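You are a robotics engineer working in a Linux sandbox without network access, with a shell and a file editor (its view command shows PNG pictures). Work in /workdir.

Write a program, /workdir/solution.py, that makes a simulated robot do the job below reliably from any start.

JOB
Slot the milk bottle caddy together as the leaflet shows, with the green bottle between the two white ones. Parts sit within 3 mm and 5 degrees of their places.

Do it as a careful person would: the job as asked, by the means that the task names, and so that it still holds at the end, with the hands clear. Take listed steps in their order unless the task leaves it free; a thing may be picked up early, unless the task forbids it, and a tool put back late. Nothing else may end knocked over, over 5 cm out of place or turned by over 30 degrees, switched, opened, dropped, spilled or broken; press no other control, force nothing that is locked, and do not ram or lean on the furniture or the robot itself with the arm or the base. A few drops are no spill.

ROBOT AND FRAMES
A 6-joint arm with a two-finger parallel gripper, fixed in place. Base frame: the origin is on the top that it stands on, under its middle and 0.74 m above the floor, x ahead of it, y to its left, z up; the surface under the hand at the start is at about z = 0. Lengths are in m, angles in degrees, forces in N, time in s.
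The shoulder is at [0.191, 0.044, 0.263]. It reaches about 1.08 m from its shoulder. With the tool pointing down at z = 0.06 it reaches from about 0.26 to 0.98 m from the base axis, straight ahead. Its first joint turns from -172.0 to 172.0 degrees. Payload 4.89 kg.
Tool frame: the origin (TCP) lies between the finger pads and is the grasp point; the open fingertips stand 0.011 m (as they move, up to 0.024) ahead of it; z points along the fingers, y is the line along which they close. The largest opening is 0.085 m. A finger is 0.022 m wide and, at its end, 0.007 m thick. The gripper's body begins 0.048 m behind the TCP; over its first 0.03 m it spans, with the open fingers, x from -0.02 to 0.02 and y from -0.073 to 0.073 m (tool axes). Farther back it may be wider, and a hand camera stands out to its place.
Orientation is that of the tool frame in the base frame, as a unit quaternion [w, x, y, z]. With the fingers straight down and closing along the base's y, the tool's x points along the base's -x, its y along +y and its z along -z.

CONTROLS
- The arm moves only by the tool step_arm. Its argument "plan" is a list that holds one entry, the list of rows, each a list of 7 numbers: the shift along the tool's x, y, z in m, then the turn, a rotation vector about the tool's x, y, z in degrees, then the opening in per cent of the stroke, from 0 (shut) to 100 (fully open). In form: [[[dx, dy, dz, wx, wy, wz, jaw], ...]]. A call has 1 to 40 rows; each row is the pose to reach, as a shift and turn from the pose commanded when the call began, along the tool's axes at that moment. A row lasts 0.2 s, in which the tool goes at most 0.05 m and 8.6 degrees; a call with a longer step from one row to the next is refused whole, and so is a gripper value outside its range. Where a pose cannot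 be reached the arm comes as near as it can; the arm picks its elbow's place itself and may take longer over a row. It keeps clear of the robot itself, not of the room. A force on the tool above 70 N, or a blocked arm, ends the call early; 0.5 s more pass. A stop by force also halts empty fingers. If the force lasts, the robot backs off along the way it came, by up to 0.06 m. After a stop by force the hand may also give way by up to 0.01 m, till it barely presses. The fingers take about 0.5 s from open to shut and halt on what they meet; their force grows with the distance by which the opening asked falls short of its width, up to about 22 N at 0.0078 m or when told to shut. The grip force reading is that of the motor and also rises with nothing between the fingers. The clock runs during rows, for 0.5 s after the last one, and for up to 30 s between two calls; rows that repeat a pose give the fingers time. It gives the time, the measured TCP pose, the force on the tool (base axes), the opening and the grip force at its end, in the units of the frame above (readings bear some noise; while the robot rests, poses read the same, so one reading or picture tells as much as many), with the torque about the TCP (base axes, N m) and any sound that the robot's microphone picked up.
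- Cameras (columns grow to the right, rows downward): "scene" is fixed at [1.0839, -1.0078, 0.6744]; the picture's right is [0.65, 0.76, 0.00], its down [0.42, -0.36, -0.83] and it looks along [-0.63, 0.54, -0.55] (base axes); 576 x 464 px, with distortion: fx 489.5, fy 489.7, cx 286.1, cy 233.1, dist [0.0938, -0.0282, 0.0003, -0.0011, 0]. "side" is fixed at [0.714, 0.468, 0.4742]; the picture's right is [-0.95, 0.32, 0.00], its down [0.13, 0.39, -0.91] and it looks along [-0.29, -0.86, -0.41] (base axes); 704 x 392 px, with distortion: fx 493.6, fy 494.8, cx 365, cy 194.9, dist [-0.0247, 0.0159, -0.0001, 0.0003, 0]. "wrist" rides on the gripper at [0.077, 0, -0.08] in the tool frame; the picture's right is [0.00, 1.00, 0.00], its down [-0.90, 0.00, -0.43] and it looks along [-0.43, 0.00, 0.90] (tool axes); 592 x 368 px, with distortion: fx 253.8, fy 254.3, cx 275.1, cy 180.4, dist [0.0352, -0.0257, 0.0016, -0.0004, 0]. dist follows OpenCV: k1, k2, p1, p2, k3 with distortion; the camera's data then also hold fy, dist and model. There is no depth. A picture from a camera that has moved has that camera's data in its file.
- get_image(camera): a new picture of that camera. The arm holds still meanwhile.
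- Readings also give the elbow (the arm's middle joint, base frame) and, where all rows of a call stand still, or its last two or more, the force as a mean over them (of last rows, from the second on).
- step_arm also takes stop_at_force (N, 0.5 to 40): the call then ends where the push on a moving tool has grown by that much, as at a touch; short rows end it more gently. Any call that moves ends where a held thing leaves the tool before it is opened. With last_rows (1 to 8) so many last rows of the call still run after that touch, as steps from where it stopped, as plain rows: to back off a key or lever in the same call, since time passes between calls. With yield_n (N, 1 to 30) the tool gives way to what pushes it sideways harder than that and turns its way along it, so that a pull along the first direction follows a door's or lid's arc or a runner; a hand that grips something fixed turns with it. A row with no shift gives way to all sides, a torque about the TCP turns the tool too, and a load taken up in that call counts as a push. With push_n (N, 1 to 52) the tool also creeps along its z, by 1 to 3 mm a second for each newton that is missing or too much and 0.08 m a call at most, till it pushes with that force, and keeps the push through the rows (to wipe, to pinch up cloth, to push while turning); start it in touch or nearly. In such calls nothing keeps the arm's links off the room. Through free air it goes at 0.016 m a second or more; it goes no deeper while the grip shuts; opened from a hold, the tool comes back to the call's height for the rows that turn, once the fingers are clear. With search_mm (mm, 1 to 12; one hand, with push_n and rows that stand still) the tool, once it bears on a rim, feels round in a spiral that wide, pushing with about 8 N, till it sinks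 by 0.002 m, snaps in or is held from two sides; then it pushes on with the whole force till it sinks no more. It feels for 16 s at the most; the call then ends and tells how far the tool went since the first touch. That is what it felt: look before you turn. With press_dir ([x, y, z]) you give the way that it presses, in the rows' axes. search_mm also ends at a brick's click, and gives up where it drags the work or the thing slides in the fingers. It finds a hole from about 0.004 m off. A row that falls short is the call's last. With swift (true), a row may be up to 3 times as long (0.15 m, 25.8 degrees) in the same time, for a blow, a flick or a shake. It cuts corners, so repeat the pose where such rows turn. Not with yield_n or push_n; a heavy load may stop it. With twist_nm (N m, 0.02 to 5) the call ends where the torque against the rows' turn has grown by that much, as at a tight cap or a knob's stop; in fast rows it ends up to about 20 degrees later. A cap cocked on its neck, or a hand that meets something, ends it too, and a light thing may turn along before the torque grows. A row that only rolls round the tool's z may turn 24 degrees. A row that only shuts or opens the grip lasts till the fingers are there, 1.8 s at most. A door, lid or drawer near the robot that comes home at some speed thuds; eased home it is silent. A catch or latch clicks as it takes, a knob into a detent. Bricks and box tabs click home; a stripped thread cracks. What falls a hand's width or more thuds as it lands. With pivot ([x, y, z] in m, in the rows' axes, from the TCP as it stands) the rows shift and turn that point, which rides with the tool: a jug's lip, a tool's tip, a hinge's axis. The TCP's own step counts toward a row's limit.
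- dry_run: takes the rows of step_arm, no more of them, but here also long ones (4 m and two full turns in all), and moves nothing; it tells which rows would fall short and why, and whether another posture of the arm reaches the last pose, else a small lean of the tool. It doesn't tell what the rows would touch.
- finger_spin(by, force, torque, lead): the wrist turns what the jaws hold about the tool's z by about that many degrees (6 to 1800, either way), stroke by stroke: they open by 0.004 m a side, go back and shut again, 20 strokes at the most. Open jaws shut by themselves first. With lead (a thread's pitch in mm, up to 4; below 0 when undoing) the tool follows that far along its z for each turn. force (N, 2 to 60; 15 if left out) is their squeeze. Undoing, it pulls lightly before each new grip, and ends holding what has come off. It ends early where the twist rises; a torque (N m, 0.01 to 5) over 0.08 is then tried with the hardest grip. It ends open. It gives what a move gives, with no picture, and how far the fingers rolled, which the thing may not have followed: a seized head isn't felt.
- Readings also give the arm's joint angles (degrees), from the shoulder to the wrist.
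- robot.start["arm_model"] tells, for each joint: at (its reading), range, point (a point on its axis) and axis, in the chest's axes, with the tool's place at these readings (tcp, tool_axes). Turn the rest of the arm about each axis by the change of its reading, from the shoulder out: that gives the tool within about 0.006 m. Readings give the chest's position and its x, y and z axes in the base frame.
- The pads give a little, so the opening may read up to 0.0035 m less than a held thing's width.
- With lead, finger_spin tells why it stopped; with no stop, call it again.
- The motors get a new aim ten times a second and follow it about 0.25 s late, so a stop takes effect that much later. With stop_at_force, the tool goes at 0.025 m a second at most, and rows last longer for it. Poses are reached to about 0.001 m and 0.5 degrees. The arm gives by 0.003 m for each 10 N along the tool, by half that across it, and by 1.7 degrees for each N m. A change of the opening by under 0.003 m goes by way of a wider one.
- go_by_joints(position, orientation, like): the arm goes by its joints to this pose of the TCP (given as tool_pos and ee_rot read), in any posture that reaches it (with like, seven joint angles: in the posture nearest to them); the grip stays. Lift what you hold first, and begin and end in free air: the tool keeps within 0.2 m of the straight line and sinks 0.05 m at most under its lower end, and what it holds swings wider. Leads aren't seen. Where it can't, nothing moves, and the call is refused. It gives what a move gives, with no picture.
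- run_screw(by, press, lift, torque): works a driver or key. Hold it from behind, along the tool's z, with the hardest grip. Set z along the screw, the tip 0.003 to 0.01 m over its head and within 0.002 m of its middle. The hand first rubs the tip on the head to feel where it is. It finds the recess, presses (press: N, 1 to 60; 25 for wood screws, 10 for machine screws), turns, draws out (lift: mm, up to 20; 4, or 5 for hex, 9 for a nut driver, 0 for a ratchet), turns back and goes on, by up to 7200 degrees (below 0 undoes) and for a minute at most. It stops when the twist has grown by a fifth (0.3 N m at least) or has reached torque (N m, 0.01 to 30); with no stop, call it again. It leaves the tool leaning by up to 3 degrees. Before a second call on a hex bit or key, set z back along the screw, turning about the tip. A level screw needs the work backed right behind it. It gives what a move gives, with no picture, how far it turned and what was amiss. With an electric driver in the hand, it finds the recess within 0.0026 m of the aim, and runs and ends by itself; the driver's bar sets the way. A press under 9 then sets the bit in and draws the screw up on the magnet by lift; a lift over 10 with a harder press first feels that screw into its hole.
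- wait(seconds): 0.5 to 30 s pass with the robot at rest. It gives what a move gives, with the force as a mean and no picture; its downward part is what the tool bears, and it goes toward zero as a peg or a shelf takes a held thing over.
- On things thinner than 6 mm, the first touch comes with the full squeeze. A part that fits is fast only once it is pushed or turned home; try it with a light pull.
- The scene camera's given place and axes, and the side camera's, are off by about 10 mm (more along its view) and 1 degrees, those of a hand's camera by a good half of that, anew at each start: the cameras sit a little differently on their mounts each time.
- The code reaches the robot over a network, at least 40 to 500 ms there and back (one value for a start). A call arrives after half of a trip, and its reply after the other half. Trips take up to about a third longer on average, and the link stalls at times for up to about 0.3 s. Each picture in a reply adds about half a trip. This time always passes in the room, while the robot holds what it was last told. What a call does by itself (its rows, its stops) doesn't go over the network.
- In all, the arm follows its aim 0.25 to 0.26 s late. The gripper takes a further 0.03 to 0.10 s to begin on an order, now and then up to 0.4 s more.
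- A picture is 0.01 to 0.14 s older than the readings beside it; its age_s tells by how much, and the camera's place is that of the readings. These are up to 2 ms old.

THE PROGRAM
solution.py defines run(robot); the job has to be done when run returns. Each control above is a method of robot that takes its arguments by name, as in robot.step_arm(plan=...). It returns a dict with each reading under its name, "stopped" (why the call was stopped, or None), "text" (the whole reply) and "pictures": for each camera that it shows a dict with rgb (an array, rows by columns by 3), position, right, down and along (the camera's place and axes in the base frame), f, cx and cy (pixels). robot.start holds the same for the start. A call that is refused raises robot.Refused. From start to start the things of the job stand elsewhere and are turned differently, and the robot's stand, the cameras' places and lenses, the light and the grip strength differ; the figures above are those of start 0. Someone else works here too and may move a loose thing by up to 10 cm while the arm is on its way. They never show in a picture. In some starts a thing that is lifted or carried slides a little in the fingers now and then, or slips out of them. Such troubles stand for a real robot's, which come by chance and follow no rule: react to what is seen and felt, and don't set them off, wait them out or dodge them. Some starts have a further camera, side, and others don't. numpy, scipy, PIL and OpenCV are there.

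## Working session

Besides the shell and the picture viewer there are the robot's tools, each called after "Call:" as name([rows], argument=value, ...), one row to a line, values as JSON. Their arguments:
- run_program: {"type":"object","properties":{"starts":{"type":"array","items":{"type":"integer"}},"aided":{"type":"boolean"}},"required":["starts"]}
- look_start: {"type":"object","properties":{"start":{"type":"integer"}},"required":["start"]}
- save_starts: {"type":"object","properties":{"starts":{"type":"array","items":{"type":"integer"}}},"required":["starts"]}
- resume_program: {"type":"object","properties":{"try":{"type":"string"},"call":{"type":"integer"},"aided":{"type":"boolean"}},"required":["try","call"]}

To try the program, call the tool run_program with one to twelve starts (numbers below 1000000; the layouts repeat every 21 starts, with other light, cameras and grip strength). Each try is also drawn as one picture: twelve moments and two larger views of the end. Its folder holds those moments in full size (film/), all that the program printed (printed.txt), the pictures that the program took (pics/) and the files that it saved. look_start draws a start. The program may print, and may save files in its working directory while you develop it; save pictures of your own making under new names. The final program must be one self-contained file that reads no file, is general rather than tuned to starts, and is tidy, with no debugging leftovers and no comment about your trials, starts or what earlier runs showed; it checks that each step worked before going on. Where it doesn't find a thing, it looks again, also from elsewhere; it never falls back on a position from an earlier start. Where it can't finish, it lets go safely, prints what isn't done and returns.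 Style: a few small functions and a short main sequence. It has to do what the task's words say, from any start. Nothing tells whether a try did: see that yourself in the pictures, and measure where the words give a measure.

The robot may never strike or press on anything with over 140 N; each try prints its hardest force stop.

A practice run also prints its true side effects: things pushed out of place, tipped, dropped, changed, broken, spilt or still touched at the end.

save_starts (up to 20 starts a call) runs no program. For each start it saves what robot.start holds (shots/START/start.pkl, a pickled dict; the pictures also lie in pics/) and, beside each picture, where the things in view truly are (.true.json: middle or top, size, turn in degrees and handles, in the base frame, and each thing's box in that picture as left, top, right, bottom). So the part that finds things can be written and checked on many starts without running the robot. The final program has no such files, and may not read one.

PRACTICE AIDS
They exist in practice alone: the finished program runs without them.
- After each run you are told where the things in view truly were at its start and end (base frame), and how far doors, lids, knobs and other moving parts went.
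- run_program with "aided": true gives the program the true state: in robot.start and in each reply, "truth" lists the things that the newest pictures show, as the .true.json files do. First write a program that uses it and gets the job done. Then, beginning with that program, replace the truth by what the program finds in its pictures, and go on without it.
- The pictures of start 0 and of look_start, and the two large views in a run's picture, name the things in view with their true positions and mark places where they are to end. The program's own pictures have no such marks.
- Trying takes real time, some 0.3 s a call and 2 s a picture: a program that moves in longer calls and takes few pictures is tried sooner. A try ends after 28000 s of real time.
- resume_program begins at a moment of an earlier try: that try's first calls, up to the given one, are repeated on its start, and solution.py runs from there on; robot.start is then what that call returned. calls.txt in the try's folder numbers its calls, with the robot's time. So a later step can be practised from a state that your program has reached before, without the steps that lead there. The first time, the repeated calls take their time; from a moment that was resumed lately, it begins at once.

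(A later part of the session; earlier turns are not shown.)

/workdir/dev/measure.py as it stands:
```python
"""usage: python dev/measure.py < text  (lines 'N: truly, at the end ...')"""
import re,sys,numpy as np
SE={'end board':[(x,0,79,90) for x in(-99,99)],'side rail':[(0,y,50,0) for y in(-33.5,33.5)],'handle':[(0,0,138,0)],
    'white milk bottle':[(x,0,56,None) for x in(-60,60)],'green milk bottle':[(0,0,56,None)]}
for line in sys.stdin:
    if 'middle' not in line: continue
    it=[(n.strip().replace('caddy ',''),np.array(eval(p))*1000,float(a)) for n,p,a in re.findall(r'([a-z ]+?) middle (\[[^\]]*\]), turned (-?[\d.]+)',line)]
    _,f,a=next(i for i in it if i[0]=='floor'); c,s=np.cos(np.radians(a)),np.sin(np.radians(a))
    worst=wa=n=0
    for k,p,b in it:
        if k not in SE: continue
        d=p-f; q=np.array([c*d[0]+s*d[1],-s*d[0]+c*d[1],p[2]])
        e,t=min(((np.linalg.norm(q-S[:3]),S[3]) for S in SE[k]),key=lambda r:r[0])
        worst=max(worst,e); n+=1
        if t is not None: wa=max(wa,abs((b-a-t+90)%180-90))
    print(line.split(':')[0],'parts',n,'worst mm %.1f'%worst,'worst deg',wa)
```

View /workdir/runs/044_start35/film.png

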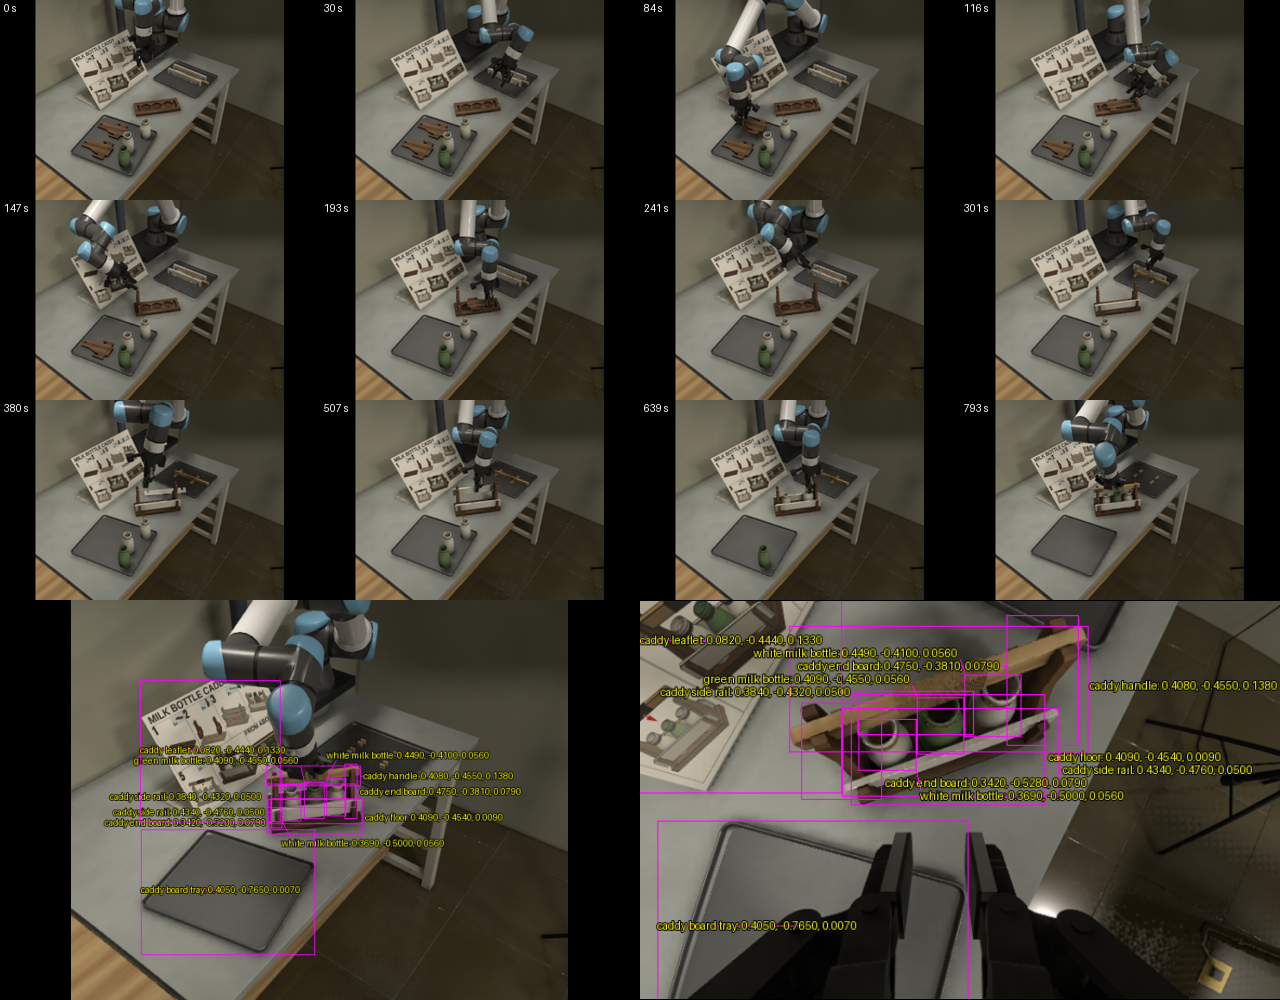

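View /workdir/runs/044_start39/film.png

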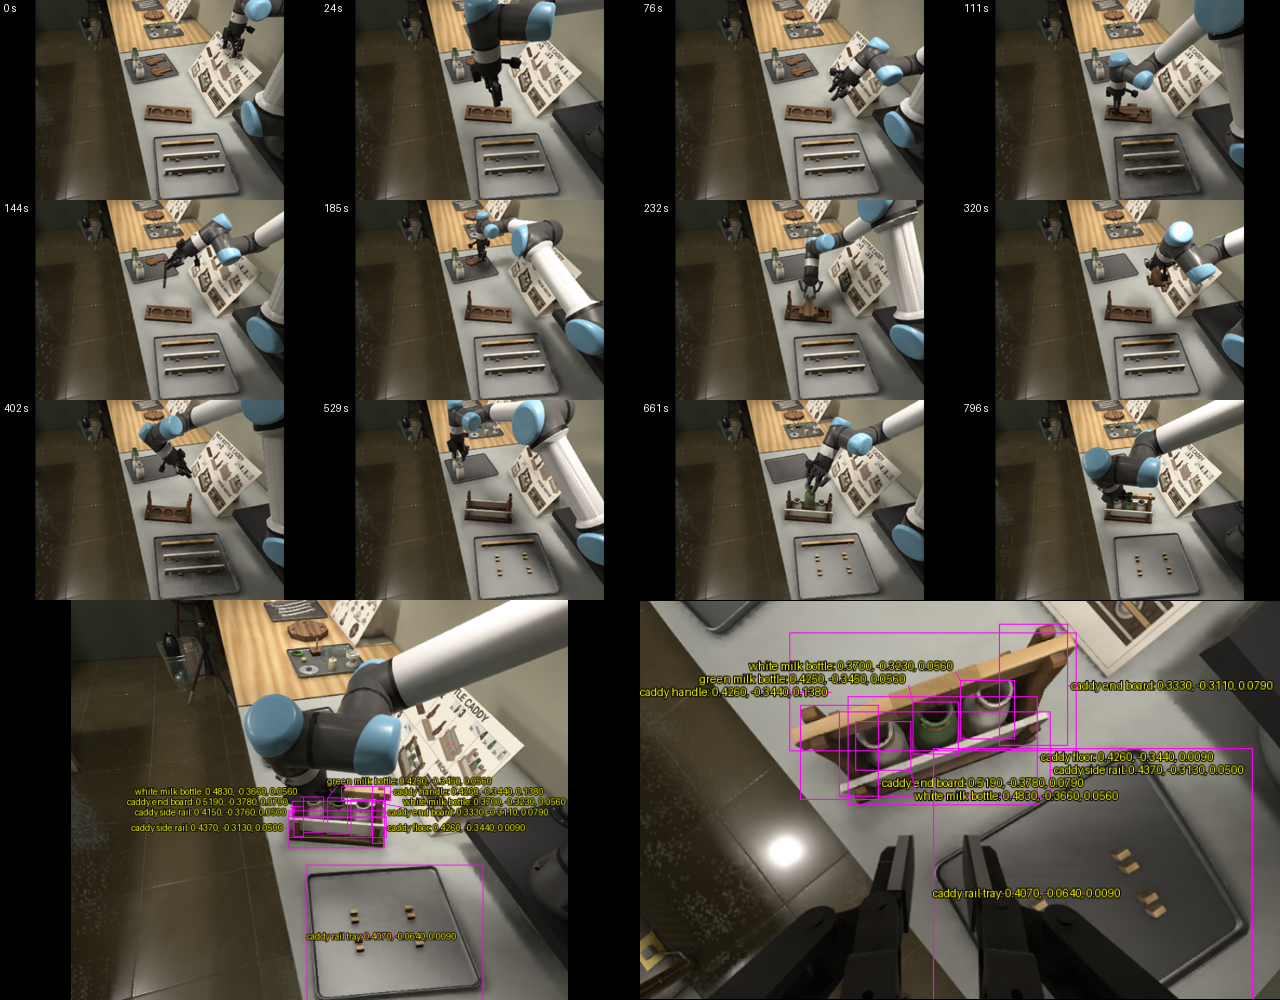

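View /workdir/runs/044_start45/film.png

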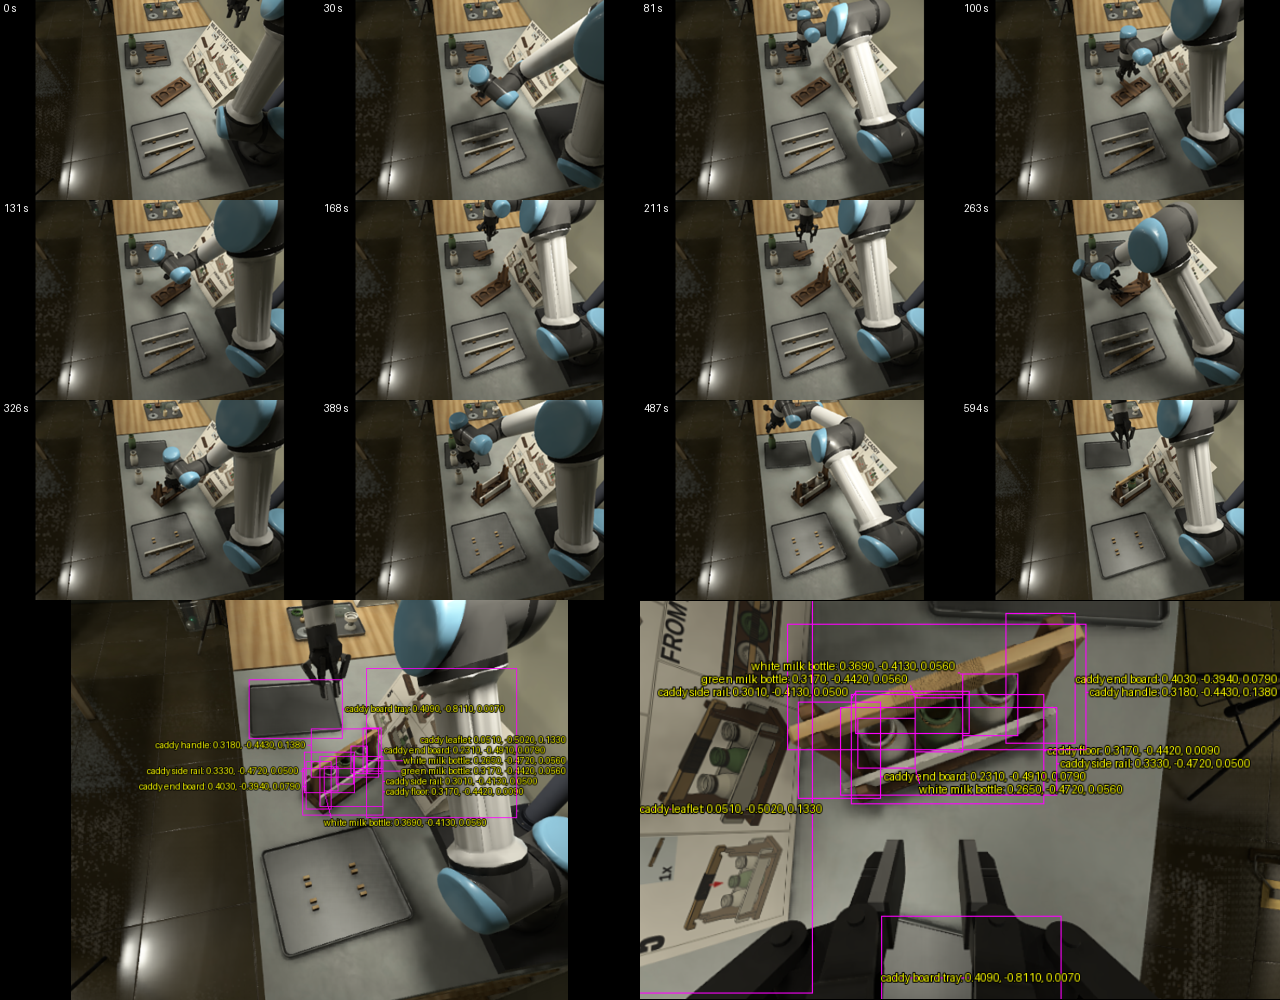

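Call:
run_program(starts=[63,64,68,48,49,51,58,500003,731245,999983,123456,271828])

```text
start 63: the program ran to its end; ended at 638 s after 322 calls; force stops 0; side effects: none; picture: runs/045_start63/film.png
truly, at the start (base frame, m): caddy floor middle [0.383, -0.415, 0.009], turned -154.0 degrees; caddy end board middle [0.347, -0.824, 0.01], turned 97.0 degrees; caddy side rail middle [0.394, -0.075, 0.024], turned -178.0 degrees; caddy end board middle [0.332, -0.697, 0.01], turned 97.0 degrees; caddy side rail middle [0.397, -0.016, 0.024], turned -178.0 degrees; caddy handle middle [0.386, -0.137, 0.015], turned -180.0 degrees; white milk bottle middle [0.484, -0.658, 0.054], turned -173.0 degrees; green milk bottle middle [0.506, -0.84, 0.054], turned 164.0 degrees; white milk bottle middle [0.494, -0.742, 0.054], turned -173.0 degrees; caddy rail tray middle [0.404, -0.055, 0.009], turned 92.0 degrees; caddy leaflet middle [0.175, -0.439, 0.143], turned 98.0 degrees
truly, at the end (base frame, m): caddy floor middle [0.385, -0.415, 0.009], turned -154.0 degrees; caddy end board middle [0.474, -0.372, 0.079], turned 116.0 degrees; caddy side rail middle [0.37, -0.385, 0.05], turned -154.0 degrees; caddy end board middle [0.295, -0.458, 0.079], turned 116.0 degrees; caddy side rail middle [0.399, -0.446, 0.05], turned -154.0 degrees; caddy handle middle [0.385, -0.415, 0.138], turned -154.0 degrees; white milk bottle middle [0.33, -0.442, 0.056], turned -148.0 degrees; green milk bottle middle [0.385, -0.414, 0.056], turned 161.0 degrees; white milk bottle middle [0.439, -0.389, 0.056], turned -177.0 degrees; caddy leaflet middle [0.152, -0.443, 0.133], turned 98.0 degrees; caddy board tray middle [0.402, -0.757, 0.007], turned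 98.0 degrees
The caddy is together.

start 64: the program ran to its end; ended at 572 s after 339 calls; force stops 0; side effects: none; picture: runs/045_start64/film.png
truly, at the start (base frame, m): caddy floor middle [0.365, -0.35, 0.009], turned 143.0 degrees; caddy end board middle [0.331, -0.831, 0.01], turned 85.0 degrees; caddy side rail middle [0.405, -0.073, 0.024], turned -172.0 degrees; caddy end board middle [0.342, -0.704, 0.01], turned 85.0 degrees; caddy side rail middle [0.397, -0.013, 0.024], turned -172.0 degrees; caddy handle middle [0.414, -0.14, 0.015], turned -172.0 degrees; white milk bottle middle [0.488, -0.687, 0.054], turned -114.0 degrees; green milk bottle middle [0.46, -0.859, 0.054], turned 22.0 degrees; white milk bottle middle [0.492, -0.782, 0.054], turned 175.0 degrees; caddy rail tray middle [0.403, -0.053, 0.009], turned 98.0 degrees
truly, at the end (base frame, m): caddy floor middle [0.364, -0.35, 0.009], turned 143.0 degrees; caddy end board middle [0.285, -0.291, 0.079], turned 53.0 degrees; caddy side rail middle [0.344, -0.377, 0.05], turned 143.0 degrees; caddy end board middle [0.443, -0.41, 0.079], turned -127.0 degrees; caddy side rail middle [0.385, -0.324, 0.05], turned 143.0 degrees; caddy handle middle [0.364, -0.35, 0.138], turned 143.0 degrees; white milk bottle middle [0.412, -0.387, 0.056], turned -121.0 degrees; green milk bottle middle [0.363, -0.351, 0.056], turned 31.0 degrees; white milk bottle middle [0.317, -0.313, 0.056], turned 138.0 degrees; caddy rail tray middle [0.403, -0.053, 0.009], turned 98.0 degrees
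The caddy is together.

start 68: the program ran to its end; ended at 805 s after 400 calls; force stops 0; side effects: none; picture: runs/045_start68/film.png
truly, at the start (base frame, m): caddy floor middle [0.401, -0.447, 0.009], turned -15.0 degrees; caddy end board middle [0.359, -0.877, 0.01], turned 95.0 degrees; caddy side rail middle [0.408, -0.135, 0.024], turned 179.0 degrees; caddy end board middle [0.347, -0.75, 0.01], turned 95.0 degrees; caddy side rail middle [0.409, -0.075, 0.024], turned 179.0 degrees; caddy handle middle [0.36, -0.293, 0.011], turned 5.0 degrees; white milk bottle middle [0.449, -0.599, 0.05], turned -161.0 degrees; green milk bottle middle [0.516, -0.883, 0.054], turned -175.0 degrees; white milk bottle middle [0.522, -0.743, 0.054], turned -23.0 degrees; caddy leaflet middle [0.044, -0.493, 0.133], turned 103.0 degrees
truly, at the end (base frame, m): caddy floor middle [0.4, -0.449, 0.009], turned -16.0 degrees; caddy end board middle [0.305, -0.422, 0.079], turned 74.0 degrees; caddy side rail middle [0.409, -0.417, 0.05], turned 164.0 degrees; caddy end board middle [0.495, -0.475, 0.079], turned -106.0 degrees; caddy side rail middle [0.391, -0.481, 0.05], turned 164.0 degrees; caddy handle middle [0.4, -0.449, 0.138], turned -16.0 degrees; white milk bottle middle [0.459, -0.464, 0.056], turned -135.0 degrees; green milk bottle middle [0.4, -0.449, 0.056], turned 179.0 degrees; white milk bottle middle [0.343, -0.433, 0.056], turned -94.0 degrees; caddy rail tray middle [0.408, -0.115, 0.009], turned 89.0 degrees
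Trying again: the bottle slipped out of the fingers.
Trying again: the bottle is not where it was.
Trying again: the bottle slipped out of the fingers.
The caddy is together.

start 48: the program ran to its end; ended at 690 s after 357 calls; force stops 0; side effects: none; picture: runs/045_start48/film.png
truly, at the start (base frame, m): caddy floor middle [0.323, -0.436, 0.009], turned -111.0 degrees; caddy end board middle [0.31, -0.895, 0.01], turned 91.0 degrees; caddy side rail middle [0.334, -0.106, 0.024], turned 170.0 degrees; caddy end board middle [0.308, -0.767, 0.01], turned 91.0 degrees; caddy side rail middle [0.345, -0.047, 0.024], turned 170.0 degrees; caddy handle middle [0.323, -0.173, 0.015], turned 170.0 degrees; white milk bottle middle [0.464, -0.743, 0.054], turned -179.0 degrees; green milk bottle middle [0.467, -0.913, 0.054], turned -179.0 degrees; white milk bottle middle [0.486, -0.815, 0.054], turned -87.0 degrees; caddy leaflet middle [0.004, -0.441, 0.133], turned 92.0 degrees; caddy board tray middle [0.37, -0.829, 0.007], turned 91.0 degrees
truly, at the end (base frame, m): caddy floor middle [0.323, -0.436, 0.009], turned -111.0 degrees; caddy end board middle [0.357, -0.343, 0.079], turned -21.0 degrees; caddy side rail middle [0.354, -0.447, 0.05], turned -111.0 degrees; caddy end board middle [0.288, -0.528, 0.079], turned 159.0 degrees; caddy side rail middle [0.291, -0.423, 0.05], turned -111.0 degrees; caddy handle middle [0.323, -0.435, 0.138], turned -110.0 degrees; white milk bottle middle [0.301, -0.492, 0.056], turned 176.0 degrees; green milk bottle middle [0.323, -0.436, 0.056], turned -154.0 degrees; white milk bottle middle [0.344, -0.379, 0.056], turned -47.0 degrees; caddy board tray middle [0.37, -0.829,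 0.007], turned 91.0 degrees; caddy leaflet middle [0.004, -0.441, 0.133], turned 92.0 degrees
Trying again: stopped in row 4: the held thing left the tool; the commanded pose is now the measured one.
The caddy is together.

start 49: the program ran to its end; ended at 585 s after 335 calls; force stops 0; side effects: none; picture: runs/045_start49/film.png
truly, at the start (base frame, m): caddy floor middle [0.364, -0.418, 0.009], turned 74.0 degrees; caddy end board middle [0.357, -0.786, 0.01], turned 96.0 degrees; caddy side rail middle [0.393, -0.062, 0.024], turned 175.0 degrees; caddy end board middle [0.344, -0.659, 0.01], turned 96.0 degrees; caddy side rail middle [0.398, -0.002, 0.024], turned 175.0 degrees; caddy handle middle [0.387, -0.129, 0.015], turned 175.0 degrees; white milk bottle middle [0.511, -0.616, 0.054], turned -53.0 degrees; green milk bottle middle [0.514, -0.792, 0.054], turned -174.0 degrees; white milk bottle middle [0.506, -0.708, 0.054], turned -174.0 degrees; caddy leaflet middle [0.049, -0.447, 0.133], turned 81.0 degrees
truly, at the end (base frame, m): caddy floor middle [0.364, -0.418, 0.009], turned 74.0 degrees; caddy end board middle [0.391, -0.323, 0.079], turned -16.0 degrees; caddy side rail middle [0.331, -0.409, 0.05], turned -106.0 degrees; caddy end board middle [0.337, -0.513, 0.079], turned 164.0 degrees; caddy side rail middle [0.396, -0.428, 0.05], turned -106.0 degrees; caddy handle middle [0.364, -0.418, 0.138], turned -106.0 degrees; white milk bottle middle [0.348, -0.475, 0.056], turned -24.0 degrees; green milk bottle middle [0.364, -0.417, 0.056], turned -175.0 degrees; white milk bottle middle [0.38, -0.36, 0.056], turned -130.0 degrees; caddy board tray middle [0.411, -0.717, 0.007], turned 96.0 degrees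; caddy leaflet middle [0.049, -0.447, 0.133], turned 81.0 degrees
Trying again: the bottle is not where it was.
The caddy is together.

start 51: the program ran to its end; ended at 618 s after 341 calls; force stops 0; side effects: none; picture: runs/045_start51/film.png
truly, at the start (base frame, m): caddy floor middle [0.438, -0.422, 0.009], turned -28.0 degrees; caddy end board middle [0.336, -0.799, 0.01], turned 91.0 degrees; caddy side rail middle [0.419, -0.089, 0.024], turned -174.0 degrees; caddy end board middle [0.333, -0.671, 0.01], turned 91.0 degrees; caddy side rail middle [0.413, -0.029, 0.024], turned -174.0 degrees; caddy handle middle [0.457, -0.15, 0.015], turned 170.0 degrees; white milk bottle middle [0.489, -0.646, 0.054], turned -179.0 degrees; green milk bottle middle [0.472, -0.817, 0.054], turned -165.0 degrees; white milk bottle middle [0.491, -0.731, 0.054], turned -179.0 degrees; caddy leaflet middle [0.148, -0.385, 0.133], turned 81.0 degrees; caddy board tray middle [0.396, -0.733, 0.007], turned 91.0 degrees
truly, at the end (base frame, m): caddy floor middle [0.438, -0.421, 0.009], turned -28.0 degrees; caddy end board middle [0.351, -0.375, 0.079], turned 62.0 degrees; caddy side rail middle [0.454, -0.392, 0.05], turned 152.0 degrees; caddy end board middle [0.526, -0.468, 0.079], turned 62.0 degrees; caddy side rail middle [0.423, -0.451, 0.05], turned 152.0 degrees; caddy handle middle [0.439, -0.421, 0.138], turned 152.0 degrees; white milk bottle middle [0.491, -0.448, 0.056], turned -176.0 degrees; green milk bottle middle [0.439, -0.421, 0.056], turned -162.0 degrees; white milk bottle middle [0.386, -0.393, 0.056], turned 139.0 degrees; caddy rail tray middle [0.419, -0.069, 0.009], turned 96.0 degrees; caddy leaflet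 middle [0.148, -0.385, 0.133], turned 81.0 degrees
Trying again: the fingers did not get round the board.
The caddy is together.

start 58: the program ran to its end; ended at 524 s after 323 calls; force stops 0; side effects: none; picture: runs/045_start58/film.png
truly, at the start (base frame, m): caddy floor middle [0.45, -0.505, 0.009], turned -161.0 degrees; caddy end board middle [0.354, -0.81, 0.01], turned 89.0 degrees; caddy side rail middle [0.382, -0.146, 0.024], turned -172.0 degrees; caddy end board middle [0.355, -0.682, 0.01], turned 89.0 degrees; caddy side rail middle [0.373, -0.087, 0.024], turned -172.0 degrees; caddy handle middle [0.397, -0.241, 0.015], turned 7.0 degrees; white milk bottle middle [0.498, -0.656, 0.054], turned 3.0 degrees; green milk bottle middle [0.509, -0.833, 0.054], turned 179.0 degrees; white milk bottle middle [0.51, -0.748, 0.054], turned 179.0 degrees; caddy leaflet middle [0.051, -0.48, 0.133], turned 82.0 degrees; caddy rail tray middle [0.379, -0.126, 0.009], turned 98.0 degrees
truly, at the end (base frame, m): caddy floor middle [0.451, -0.505, 0.009], turned -161.0 degrees; caddy end board middle [0.544, -0.472, 0.079], turned -71.0 degrees; caddy side rail middle [0.462, -0.536, 0.05], turned -161.0 degrees; caddy end board middle [0.358, -0.538, 0.079], turned 109.0 degrees; caddy side rail middle [0.439, -0.473, 0.05], turned -161.0 degrees; caddy handle middle [0.451, -0.505, 0.138], turned 19.0 degrees; white milk bottle middle [0.394, -0.525, 0.056], turned -39.0 degrees; green milk bottle middle [0.45, -0.504, 0.056], turned -175.0 degrees; white milk bottle middle [0.507, -0.485, 0.056], turned 109.0 degrees; caddy board tray middle [0.415, -0.747, 0.007], turned 89.0 degrees
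The caddy is together.

start 500003: the program ran to its end; ended at 641 s after 315 calls; force stops 0; side effects: none; picture: runs/045_start500003/film.png
truly, at the start (base frame, m): caddy floor middle [0.409, -0.453, 0.009], turned -132.0 degrees; caddy end board middle [0.36, -0.841, 0.01], turned 103.0 degrees; caddy side rail middle [0.383, -0.146, 0.024], turned 179.0 degrees; caddy end board middle [0.332, -0.716, 0.01], turned 103.0 degrees; caddy side rail middle [0.384, -0.086, 0.024], turned 179.0 degrees; caddy handle middle [0.415, -0.113, 0.015], turned -179.0 degrees; white milk bottle middle [0.488, -0.649, 0.054], turned 165.0 degrees; green milk bottle middle [0.517, -0.827, 0.054], turned -167.0 degrees; white milk bottle middle [0.48, -0.761, 0.054], turned 129.0 degrees; caddy rail tray middle [0.383, -0.126, 0.009], turned 89.0 degrees; caddy leaflet middle [0.082, -0.444, 0.133], turned 91.0 degrees
truly, at the end (base frame, m): caddy floor middle [0.409, -0.454, 0.009], turned -132.0 degrees; caddy end board middle [0.475, -0.381, 0.079], turned -42.0 degrees; caddy side rail middle [0.435, -0.477, 0.05], turned -132.0 degrees; caddy end board middle [0.344, -0.528, 0.079], turned -42.0 degrees; caddy side rail middle [0.385, -0.432, 0.05], turned -132.0 degrees; caddy handle middle [0.409, -0.455, 0.138], turned -132.0 degrees; white milk bottle middle [0.37, -0.5, 0.056], turned -147.0 degrees; green milk bottle middle [0.41, -0.454, 0.056], turned -177.0 degrees; white milk bottle middle [0.449, -0.409, 0.056], turned 168.0 degrees; caddy board tray middle [0.405, -0.765, 0.007], turned 103.0 degrees; caddy leaflet middle [0.082, -0.444, 0.133], turned 91.0 degrees
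The caddy is together.

start 731245: the program ran to its end; ended at 599 s after 311 calls; force stops 0; side effects: none; picture: runs/045_start731245/film.png
truly, at the start (base frame, m): caddy floor middle [0.37, -0.454, 0.009], turned -141.0 degrees; caddy end board middle [0.339, -0.821, 0.01], turned 88.0 degrees; caddy side rail middle [0.375, -0.05, 0.024], turned -173.0 degrees; caddy end board middle [0.343, -0.693, 0.01], turned 88.0 degrees; caddy side rail middle [0.368, 0.01, 0.024], turned -173.0 degrees; caddy handle middle [0.374, -0.098, 0.015], turned -161.0 degrees; white milk bottle middle [0.499, -0.677, 0.054], turned 178.0 degrees; green milk bottle middle [0.512, -0.861, 0.054], turned 39.0 degrees; white milk bottle middle [0.521, -0.765, 0.054], turned 70.0 degrees; caddy leaflet middle [0.077, -0.501, 0.133], turned 98.0 degrees
truly, at the end (base frame, m): caddy floor middle [0.372, -0.454, 0.009], turned -141.0 degrees; caddy end board middle [0.449, -0.392, 0.079], turned -51.0 degrees; caddy side rail middle [0.351, -0.428, 0.05], turned -141.0 degrees; caddy end board middle [0.294, -0.516, 0.079], turned 129.0 degrees; caddy side rail middle [0.393, -0.48, 0.05], turned -141.0 degrees; caddy handle middle [0.372, -0.454, 0.138], turned -141.0 degrees; white milk bottle middle [0.326, -0.491, 0.056], turned 168.0 degrees; green milk bottle middle [0.372, -0.455, 0.056], turned 48.0 degrees; white milk bottle middle [0.419, -0.416, 0.056], turned 35.0 degrees; caddy board tray middle [0.402, -0.759, 0.007], turned 88.0 degrees; caddy leaflet middle [0.077, -0.501, 0.133], turned 98.0 degrees
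The caddy is together.

start 999983: the program ran to its end; ended at 680 s after 322 calls; force stops 0; side effects: none; picture: runs/045_start999983/film.png
truly, at the start (base frame, m): caddy floor middle [0.401, -0.447, 0.009], turned -15.0 degrees; caddy end board middle [0.359, -0.877, 0.01], turned 95.0 degrees; caddy side rail middle [0.408, -0.135, 0.024], turned 179.0 degrees; caddy end board middle [0.347, -0.75, 0.01], turned 95.0 degrees; caddy side rail middle [0.409, -0.075, 0.024], turned 179.0 degrees; caddy handle middle [0.36, -0.293, 0.011], turned 5.0 degrees; white milk bottle middle [0.449, -0.599, 0.05], turned -161.0 degrees; green milk bottle middle [0.516, -0.883, 0.054], turned -175.0 degrees; white milk bottle middle [0.522, -0.743, 0.054], turned -23.0 degrees; caddy leaflet middle [0.044, -0.493, 0.133], turned 103.0 degrees
truly, at the end (base frame, m): caddy floor middle [0.4, -0.447, 0.009], turned -15.0 degrees; caddy end board middle [0.304, -0.421, 0.079], turned 75.0 degrees; caddy side rail middle [0.391, -0.48, 0.05], turned 165.0 degrees; caddy end board middle [0.496, -0.473, 0.079], turned -105.0 degrees; caddy side rail middle [0.409, -0.415, 0.05], turned 165.0 degrees; caddy handle middle [0.4, -0.447, 0.138], turned -15.0 degrees; white milk bottle middle [0.457, -0.463, 0.056], turned -146.0 degrees; green milk bottle middle [0.4, -0.447, 0.056], turned -175.0 degrees; white milk bottle middle [0.342, -0.431, 0.056], turned -23.0 degrees; caddy rail tray middle [0.408, -0.115, 0.009], turned 89.0 degrees
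The caddy is together.

start 123456: the program ran to its end; ended at 646 s after 358 calls; force stops 0; side effects: none; picture: runs/045_start123456/film.png
truly, at the start (base frame, m): caddy floor middle [0.425, -0.344, 0.009], turned 160.0 degrees; caddy end board middle [0.363, -0.85, 0.01], turned 95.0 degrees; caddy side rail middle [0.404, -0.084, 0.024], turned 170.0 degrees; caddy end board middle [0.353, -0.722, 0.01], turned 95.0 degrees; caddy side rail middle [0.414, -0.024, 0.024], turned 170.0 degrees; caddy handle middle [0.393, -0.151, 0.015], turned 170.0 degrees; white milk bottle middle [0.506, -0.689, 0.054], turned -175.0 degrees; green milk bottle middle [0.504, -0.88, 0.054], turned -74.0 degrees; white milk bottle middle [0.513, -0.773, 0.054], turned -175.0 degrees; caddy rail tray middle [0.407, -0.064, 0.009], turned 80.0 degrees
truly, at the end (base frame, m): caddy floor middle [0.425, -0.344, 0.009], turned 160.0 degrees; caddy end board middle [0.332, -0.311, 0.079], turned 71.0 degrees; caddy side rail middle [0.414, -0.376, 0.05], turned 160.0 degrees; caddy end board middle [0.518, -0.378, 0.079], turned -110.0 degrees; caddy side rail middle [0.436, -0.312, 0.05], turned 160.0 degrees; caddy handle middle [0.425, -0.344, 0.138], turned 160.0 degrees; white milk bottle middle [0.481, -0.364, 0.056], turned -165.0 degrees; green milk bottle middle [0.424, -0.344, 0.056], turned 8.0 degrees; white milk bottle middle [0.368, -0.323, 0.056], turned -179.0 degrees; caddy rail tray middle [0.407, -0.064, 0.009], turned 80.0 degrees
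The caddy is together.

start 271828: the program ran to its end; ended at 620 s after 331 calls; force stops 0; side effects: none; picture: runs/045_start271828/film.png
truly, at the start (base frame, m): caddy floor middle [0.37, -0.454, 0.009], turned -141.0 degrees; caddy end board middle [0.339, -0.821, 0.01], turned 88.0 degrees; caddy side rail middle [0.375, -0.05, 0.024], turned -173.0 degrees; caddy end board middle [0.343, -0.693, 0.01], turned 88.0 degrees; caddy side rail middle [0.368, 0.01, 0.024], turned -173.0 degrees; caddy handle middle [0.374, -0.098, 0.015], turned -161.0 degrees; white milk bottle middle [0.499, -0.677, 0.054], turned 178.0 degrees; green milk bottle middle [0.512, -0.861, 0.054], turned 39.0 degrees; white milk bottle middle [0.521, -0.765, 0.054], turned 70.0 degrees; caddy leaflet middle [0.077, -0.501, 0.133], turned 98.0 degrees
truly, at the end (base frame, m): caddy floor middle [0.371, -0.454, 0.009], turned -140.0 degrees; caddy end board middle [0.447, -0.391, 0.079], turned -50.0 degrees; caddy side rail middle [0.393, -0.48, 0.05], turned -140.0 degrees; caddy end board middle [0.295, -0.517, 0.079], turned 130.0 degrees; caddy side rail middle [0.349, -0.429, 0.05], turned -140.0 degrees; caddy handle middle [0.371, -0.454, 0.138], turned -140.0 degrees; white milk bottle middle [0.325, -0.491, 0.056], turned 173.0 degrees; green milk bottle middle [0.371, -0.455, 0.056], turned 33.0 degrees; white milk bottle middle [0.417, -0.416, 0.056], turned 20.0 degrees; caddy board tray middle [0.402, -0.759, 0.007], turned 88.0 degrees; caddy leaflet middle [0.077, -0.501, 0.133], turned 98.0 degrees
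The caddy is together.
```

```bash
cd /workdir; python dev/measure.py <<'EOF'
63: caddy floor middle [0.385, -0.415, 0.009], turned -154.0 degrees; caddy end board middle [0.474, -0.372, 0.079], turned 116.0 degrees; caddy side rail middle [0.37, -0.385, 0.05], turned -154.0 degrees; caddy end board middle [0.295, -0.458, 0.079], turned 116.0 degrees; caddy side rail middle [0.399, -0.446, 0.05], turned -154.0 degrees; caddy handle middle [0.385, -0.415, 0.138], turned -154.0 degrees; white milk bottle middle [0.33, -0.442, 0.056], turned -148.0 degrees; green milk bottle middle [0.385, -0.414, 0.056], turned 161.0 degrees; white milk bottle middle [0.439, -0.389, 0.056], turned -177.0 degrees
64: caddy floor middle [0.364, -0.35, 0.009], turned 143.0 degrees; caddy end board middle [0.285, -0.291, 0.079], turned 53.0 degrees; caddy side rail middle [0.344, -0.377, 0.05], turned 143.0 degrees; caddy end board middle [0.443, -0.41, 0.079], turned -127.0 degrees; caddy side rail middle [0.385, -0.324, 0.05], turned 143.0 degrees; caddy handle middle [0.364, -0.35, 0.138], turned 143.0 degrees; white milk bottle middle [0.412, -0.387, 0.056], turned -121.0 degrees; green milk bottle middle [0.363, -0.351, 0.056], turned 31.0 degrees; white milk bottle middle [0.317, -0.313, 0.056], turned 138.0 degrees
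68: caddy floor middle [0.4, -0.449, 0.009], turned -16.0 degrees; caddy end board middle [0.305, -0.422, 0.079], turned 74.0 degrees; caddy side rail middle [0.409, -0.417, 0.05], turned 164.0 degrees; caddy end board middle [0.495, -0.475, 0.079], turned -106.0 degrees; caddy side rail middle [0.391, -0.481, 0.05], turned 164.0 degrees; caddy handle middle [0.4, -0.449, 0.138], turned -16.0 degrees; white milk bottle middle [0.459, -0.464, 0.056], turned -135.0 degrees; green milk bottle middle [0.4, -0.449, 0.056], turned 179.0 degrees; white milk bottle middle [0.343, -0.433, 0.056], turned -94.0 degrees
48: caddy floor middle [0.323, -0.436, 0.009], turned -111.0 degrees; caddy end board middle [0.357, -0.343, 0.079], turned -21.0 degrees; caddy side rail middle [0.354, -0.447, 0.05], turned -111.0 degrees; caddy end board middle [0.288, -0.528, 0.079], turned 159.0 degrees; caddy side rail middle [0.291, -0.423, 0.05], turned -111.0 degrees; caddy handle middle [0.323, -0.435, 0.138], turned -110.0 degrees; white milk bottle middle [0.301, -0.492, 0.056], turned 176.0 degrees; green milk bottle middle [0.323, -0.436, 0.056], turned -154.0 degrees; white milk bottle middle [0.344, -0.379, 0.056], turned -47.0 degrees
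49: caddy floor middle [0.364, -0.418, 0.009], turned 74.0 degrees; caddy end board middle [0.391, -0.323, 0.079], turned -16.0 degrees; caddy side rail middle [0.331, -0.409, 0.05], turned -106.0 degrees; caddy end board middle [0.337, -0.513, 0.079], turned 164.0 degrees; caddy side rail middle [0.396, -0.428, 0.05], turned -106.0 degrees; caddy handle middle [0.364, -0.418, 0.138], turned -106.0 degrees; white milk bottle middle [0.348, -0.475, 0.056], turned -24.0 degrees; green milk bottle middle [0.364, -0.417, 0.056], turned -175.0 degrees; white milk bottle middle [0.38, -0.36, 0.056], turned -130.0 degrees
51: caddy floor middle [0.438, -0.421, 0.009], turned -28.0 degrees; caddy end board middle [0.351, -0.375, 0.079], turned 62.0 degrees; caddy side rail middle [0.454, -0.392, 0.05], turned 152.0 degrees; caddy end board middle [0.526, -0.468, 0.079], turned 62.0 degrees; caddy side rail middle [0.423, -0.451, 0.05], turned 152.0 degrees; caddy handle middle [0.439, -0.421, 0.138], turned 152.0 degrees; white milk bottle middle [0.491, -0.448, 0.056], turned -176.0 degrees; green milk bottle middle [0.439, -0.421, 0.056], turned -162.0 degrees; white milk bottle middle [0.386, -0.393, 0.056], turned 139.0 degrees
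58: caddy floor middle [0.451, -0.505, 0.009], turned -161.0 degrees; caddy end board middle [0.544, -0.472, 0.079], turned -71.0 degrees; caddy side rail middle [0.462, -0.536, 0.05], turned -161.0 degrees; caddy end board middle [0.358, -0.538, 0.079], turned 109.0 degrees; caddy side rail middle [0.439, -0.473, 0.05], turned -161.0 degrees; caddy handle middle [0.451, -0.505, 0.138], turned 19.0 degrees; white milk bottle middle [0.394, -0.525, 0.056], turned -39.0 degrees; green milk bottle middle [0.45, -0.504, 0.056], turned -175.0 degrees; white milk bottle middle [0.507, -0.485, 0.056], turned 109.0 degrees
500003: caddy floor middle [0.409, -0.454, 0.009], turned -132.0 degrees; caddy end board middle [0.475, -0.381, 0.079], turned -42.0 degrees; caddy side rail middle [0.435, -0.477, 0.05], turned -132.0 degrees; caddy end board middle [0.344, -0.528, 0.079], turned -42.0 degrees; caddy side rail middle [0.385, -0.432, 0.05], turned -132.0 degrees; caddy handle middle [0.409, -0.455, 0.138], turned -132.0 degrees; white milk bottle middle [0.37, -0.5, 0.056], turned -147.0 degrees; green milk bottle middle [0.41, -0.454, 0.056], turned -177.0 degrees; white milk bottle middle [0.449, -0.409, 0.056], turned 168.0 degrees
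731245: caddy floor middle [0.372, -0.454, 0.009], turned -141.0 degrees; caddy end board middle [0.449, -0.392, 0.079], turned -51.0 degrees; caddy side rail middle [0.351, -0.428, 0.05], turned -141.0 degrees; caddy end board middle [0.294, -0.516, 0.079], turned 129.0 degrees; caddy side rail middle [0.393, -0.48, 0.05], turned -141.0 degrees; caddy handle middle [0.372, -0.454, 0.138], turned -141.0 degrees; white milk bottle middle [0.326, -0.491, 0.056], turned 168.0 degrees; green milk bottle middle [0.372, -0.455, 0.056], turned 48.0 degrees; white milk bottle middle [0.419, -0.416, 0.056], turned 35.0 degrees
999983: caddy floor middle [0.4, -0.447, 0.009], turned -15.0 degrees; caddy end board middle [0.304, -0.421, 0.079], turned 75.0 degrees; caddy side rail middle [0.391, -0.48, 0.05], turned 165.0 degrees; caddy end board middle [0.496, -0.473, 0.079], turned -105.0 degrees; caddy side rail middle [0.409, -0.415, 0.05], turned 165.0 degrees; caddy handle middle [0.4, -0.447, 0.138], turned -15.0 degrees; white milk bottle middle [0.457, -0.463, 0.056], turned -146.0 degrees; green milk bottle middle [0.4, -0.447, 0.056], turned -175.0 degrees; white milk bottle middle [0.342, -0.431, 0.056], turned -23.0 degrees
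123456: caddy floor middle [0.425, -0.344, 0.009], turned 160.0 degrees; caddy end board middle [0.332, -0.311, 0.079], turned 71.0 degrees; caddy side rail middle [0.414, -0.376, 0.05], turned 160.0 degrees; caddy end board middle [0.518, -0.378, 0.079], turned -110.0 degrees; caddy side rail middle [0.436, -0.312, 0.05], turned 160.0 degrees; caddy handle middle [0.425, -0.344, 0.138], turned 160.0 degrees; white milk bottle middle [0.481, -0.364, 0.056], turned -165.0 degrees; green milk bottle middle [0.424, -0.344, 0.056], turned 8.0 degrees; white milk bottle middle [0.368, -0.323, 0.056], turned -179.0 degrees
271828: caddy floor middle [0.371, -0.454, 0.009], turned -140.0 degrees; caddy end board middle [0.447, -0.391, 0.079], turned -50.0 degrees; caddy side rail middle [0.393, -0.48, 0.05], turned -140.0 degrees; caddy end board middle [0.295, -0.517, 0.079], turned 130.0 degrees; caddy side rail middle [0.349, -0.429, 0.05], turned -140.0 degrees; caddy handle middle [0.371, -0.454, 0.138], turned -140.0 degrees; white milk bottle middle [0.325, -0.491, 0.056], turned 173.0 degrees; green milk bottle middle [0.371, -0.455, 0.056], turned 33.0 degrees; white milk bottle middle [0.417, -0.416, 0.056], turned 20.0 degrees
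EOF
grep -H "Trying again" runs/04[345]_start*/printed.txt | cut -c1-130
md5sum solution.py runs/04[345]_start*/solution.py | cut -c1-32 | sort | uniq -c
grep -nE "open\(['\"]|pickle|truth|Recorder|import os|np\.load|imread" solution.py
```

```text
63 parts 8 worst mm 1.3 worst deg 0
64 parts 8 worst mm 1.4 worst deg 0
68 parts 8 worst mm 2.0 worst deg 0
48 parts 8 worst mm 1.6 worst deg 1.0
49 parts 8 worst mm 1.0 worst deg 0
51 parts 8 worst mm 1.2 worst deg 0
58 parts 8 worst mm 1.4 worst deg 0
500003 parts 8 worst mm 1.8 worst deg 0
731245 parts 8 worst mm 1.1 worst deg 0
999983 parts 8 worst mm 1.1 worst deg 0
123456 parts 8 worst mm 1.0 worst deg 1.0
271828 parts 8 worst mm 1.6 worst deg 0
runs/043_start23/printed.txt:Trying again: the board had to be drawn into the open.
runs/044_start35/printed.txt:Trying again: stopped in row 20: the held thing left the tool; the commanded pose is now the measured
runs/044_start38/printed.txt:Trying again: the bottle slipped out of the fingers.
runs/044_start39/printed.txt:Trying again: stopped in row 22: the held thing left the tool; the commanded pose is now the measured
runs/044_start39/printed.txt:Trying again: the handle is not where it was.
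runs/044_start44/printed.txt:Trying again: the board had to be drawn into the open.
runs/044_start45/printed.txt:Trying again: stopped in row 13: the held thing left the tool; the commanded pose is now the measured
runs/044_start46/printed.txt:Trying again: the fingers did not get round the board.
runs/045_start48/printed.txt:Trying again: stopped in row 4: the held thing left the tool; the commanded pose is now the measured 
runs/045_start49/printed.txt:Trying again: the bottle is not where it was.
runs/045_start51/printed.txt:Trying again: the fingers did not get round the board.
runs/045_start68/printed.txt:Trying again: the bottle slipped out of the fingers.
runs/045_start68/printed.txt:Trying again: the bottle is not where it was.
runs/045_start68/printed.txt:Trying again: the bottle slipped out of the fingers.
     28 46798017599b5e9686610a1c7c61d881
```

View /workdir/runs/045_start68/film.png

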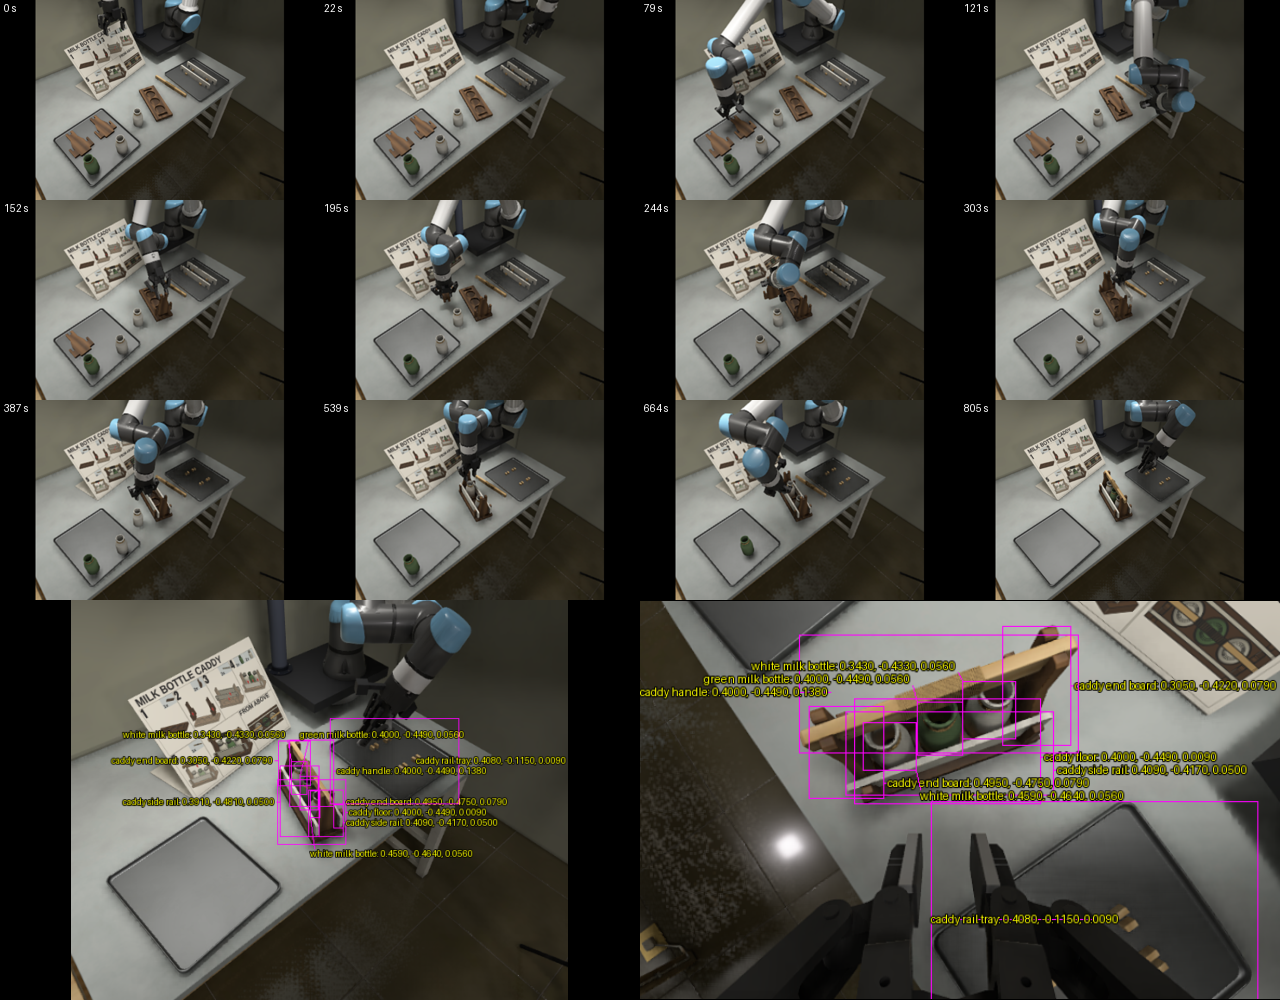

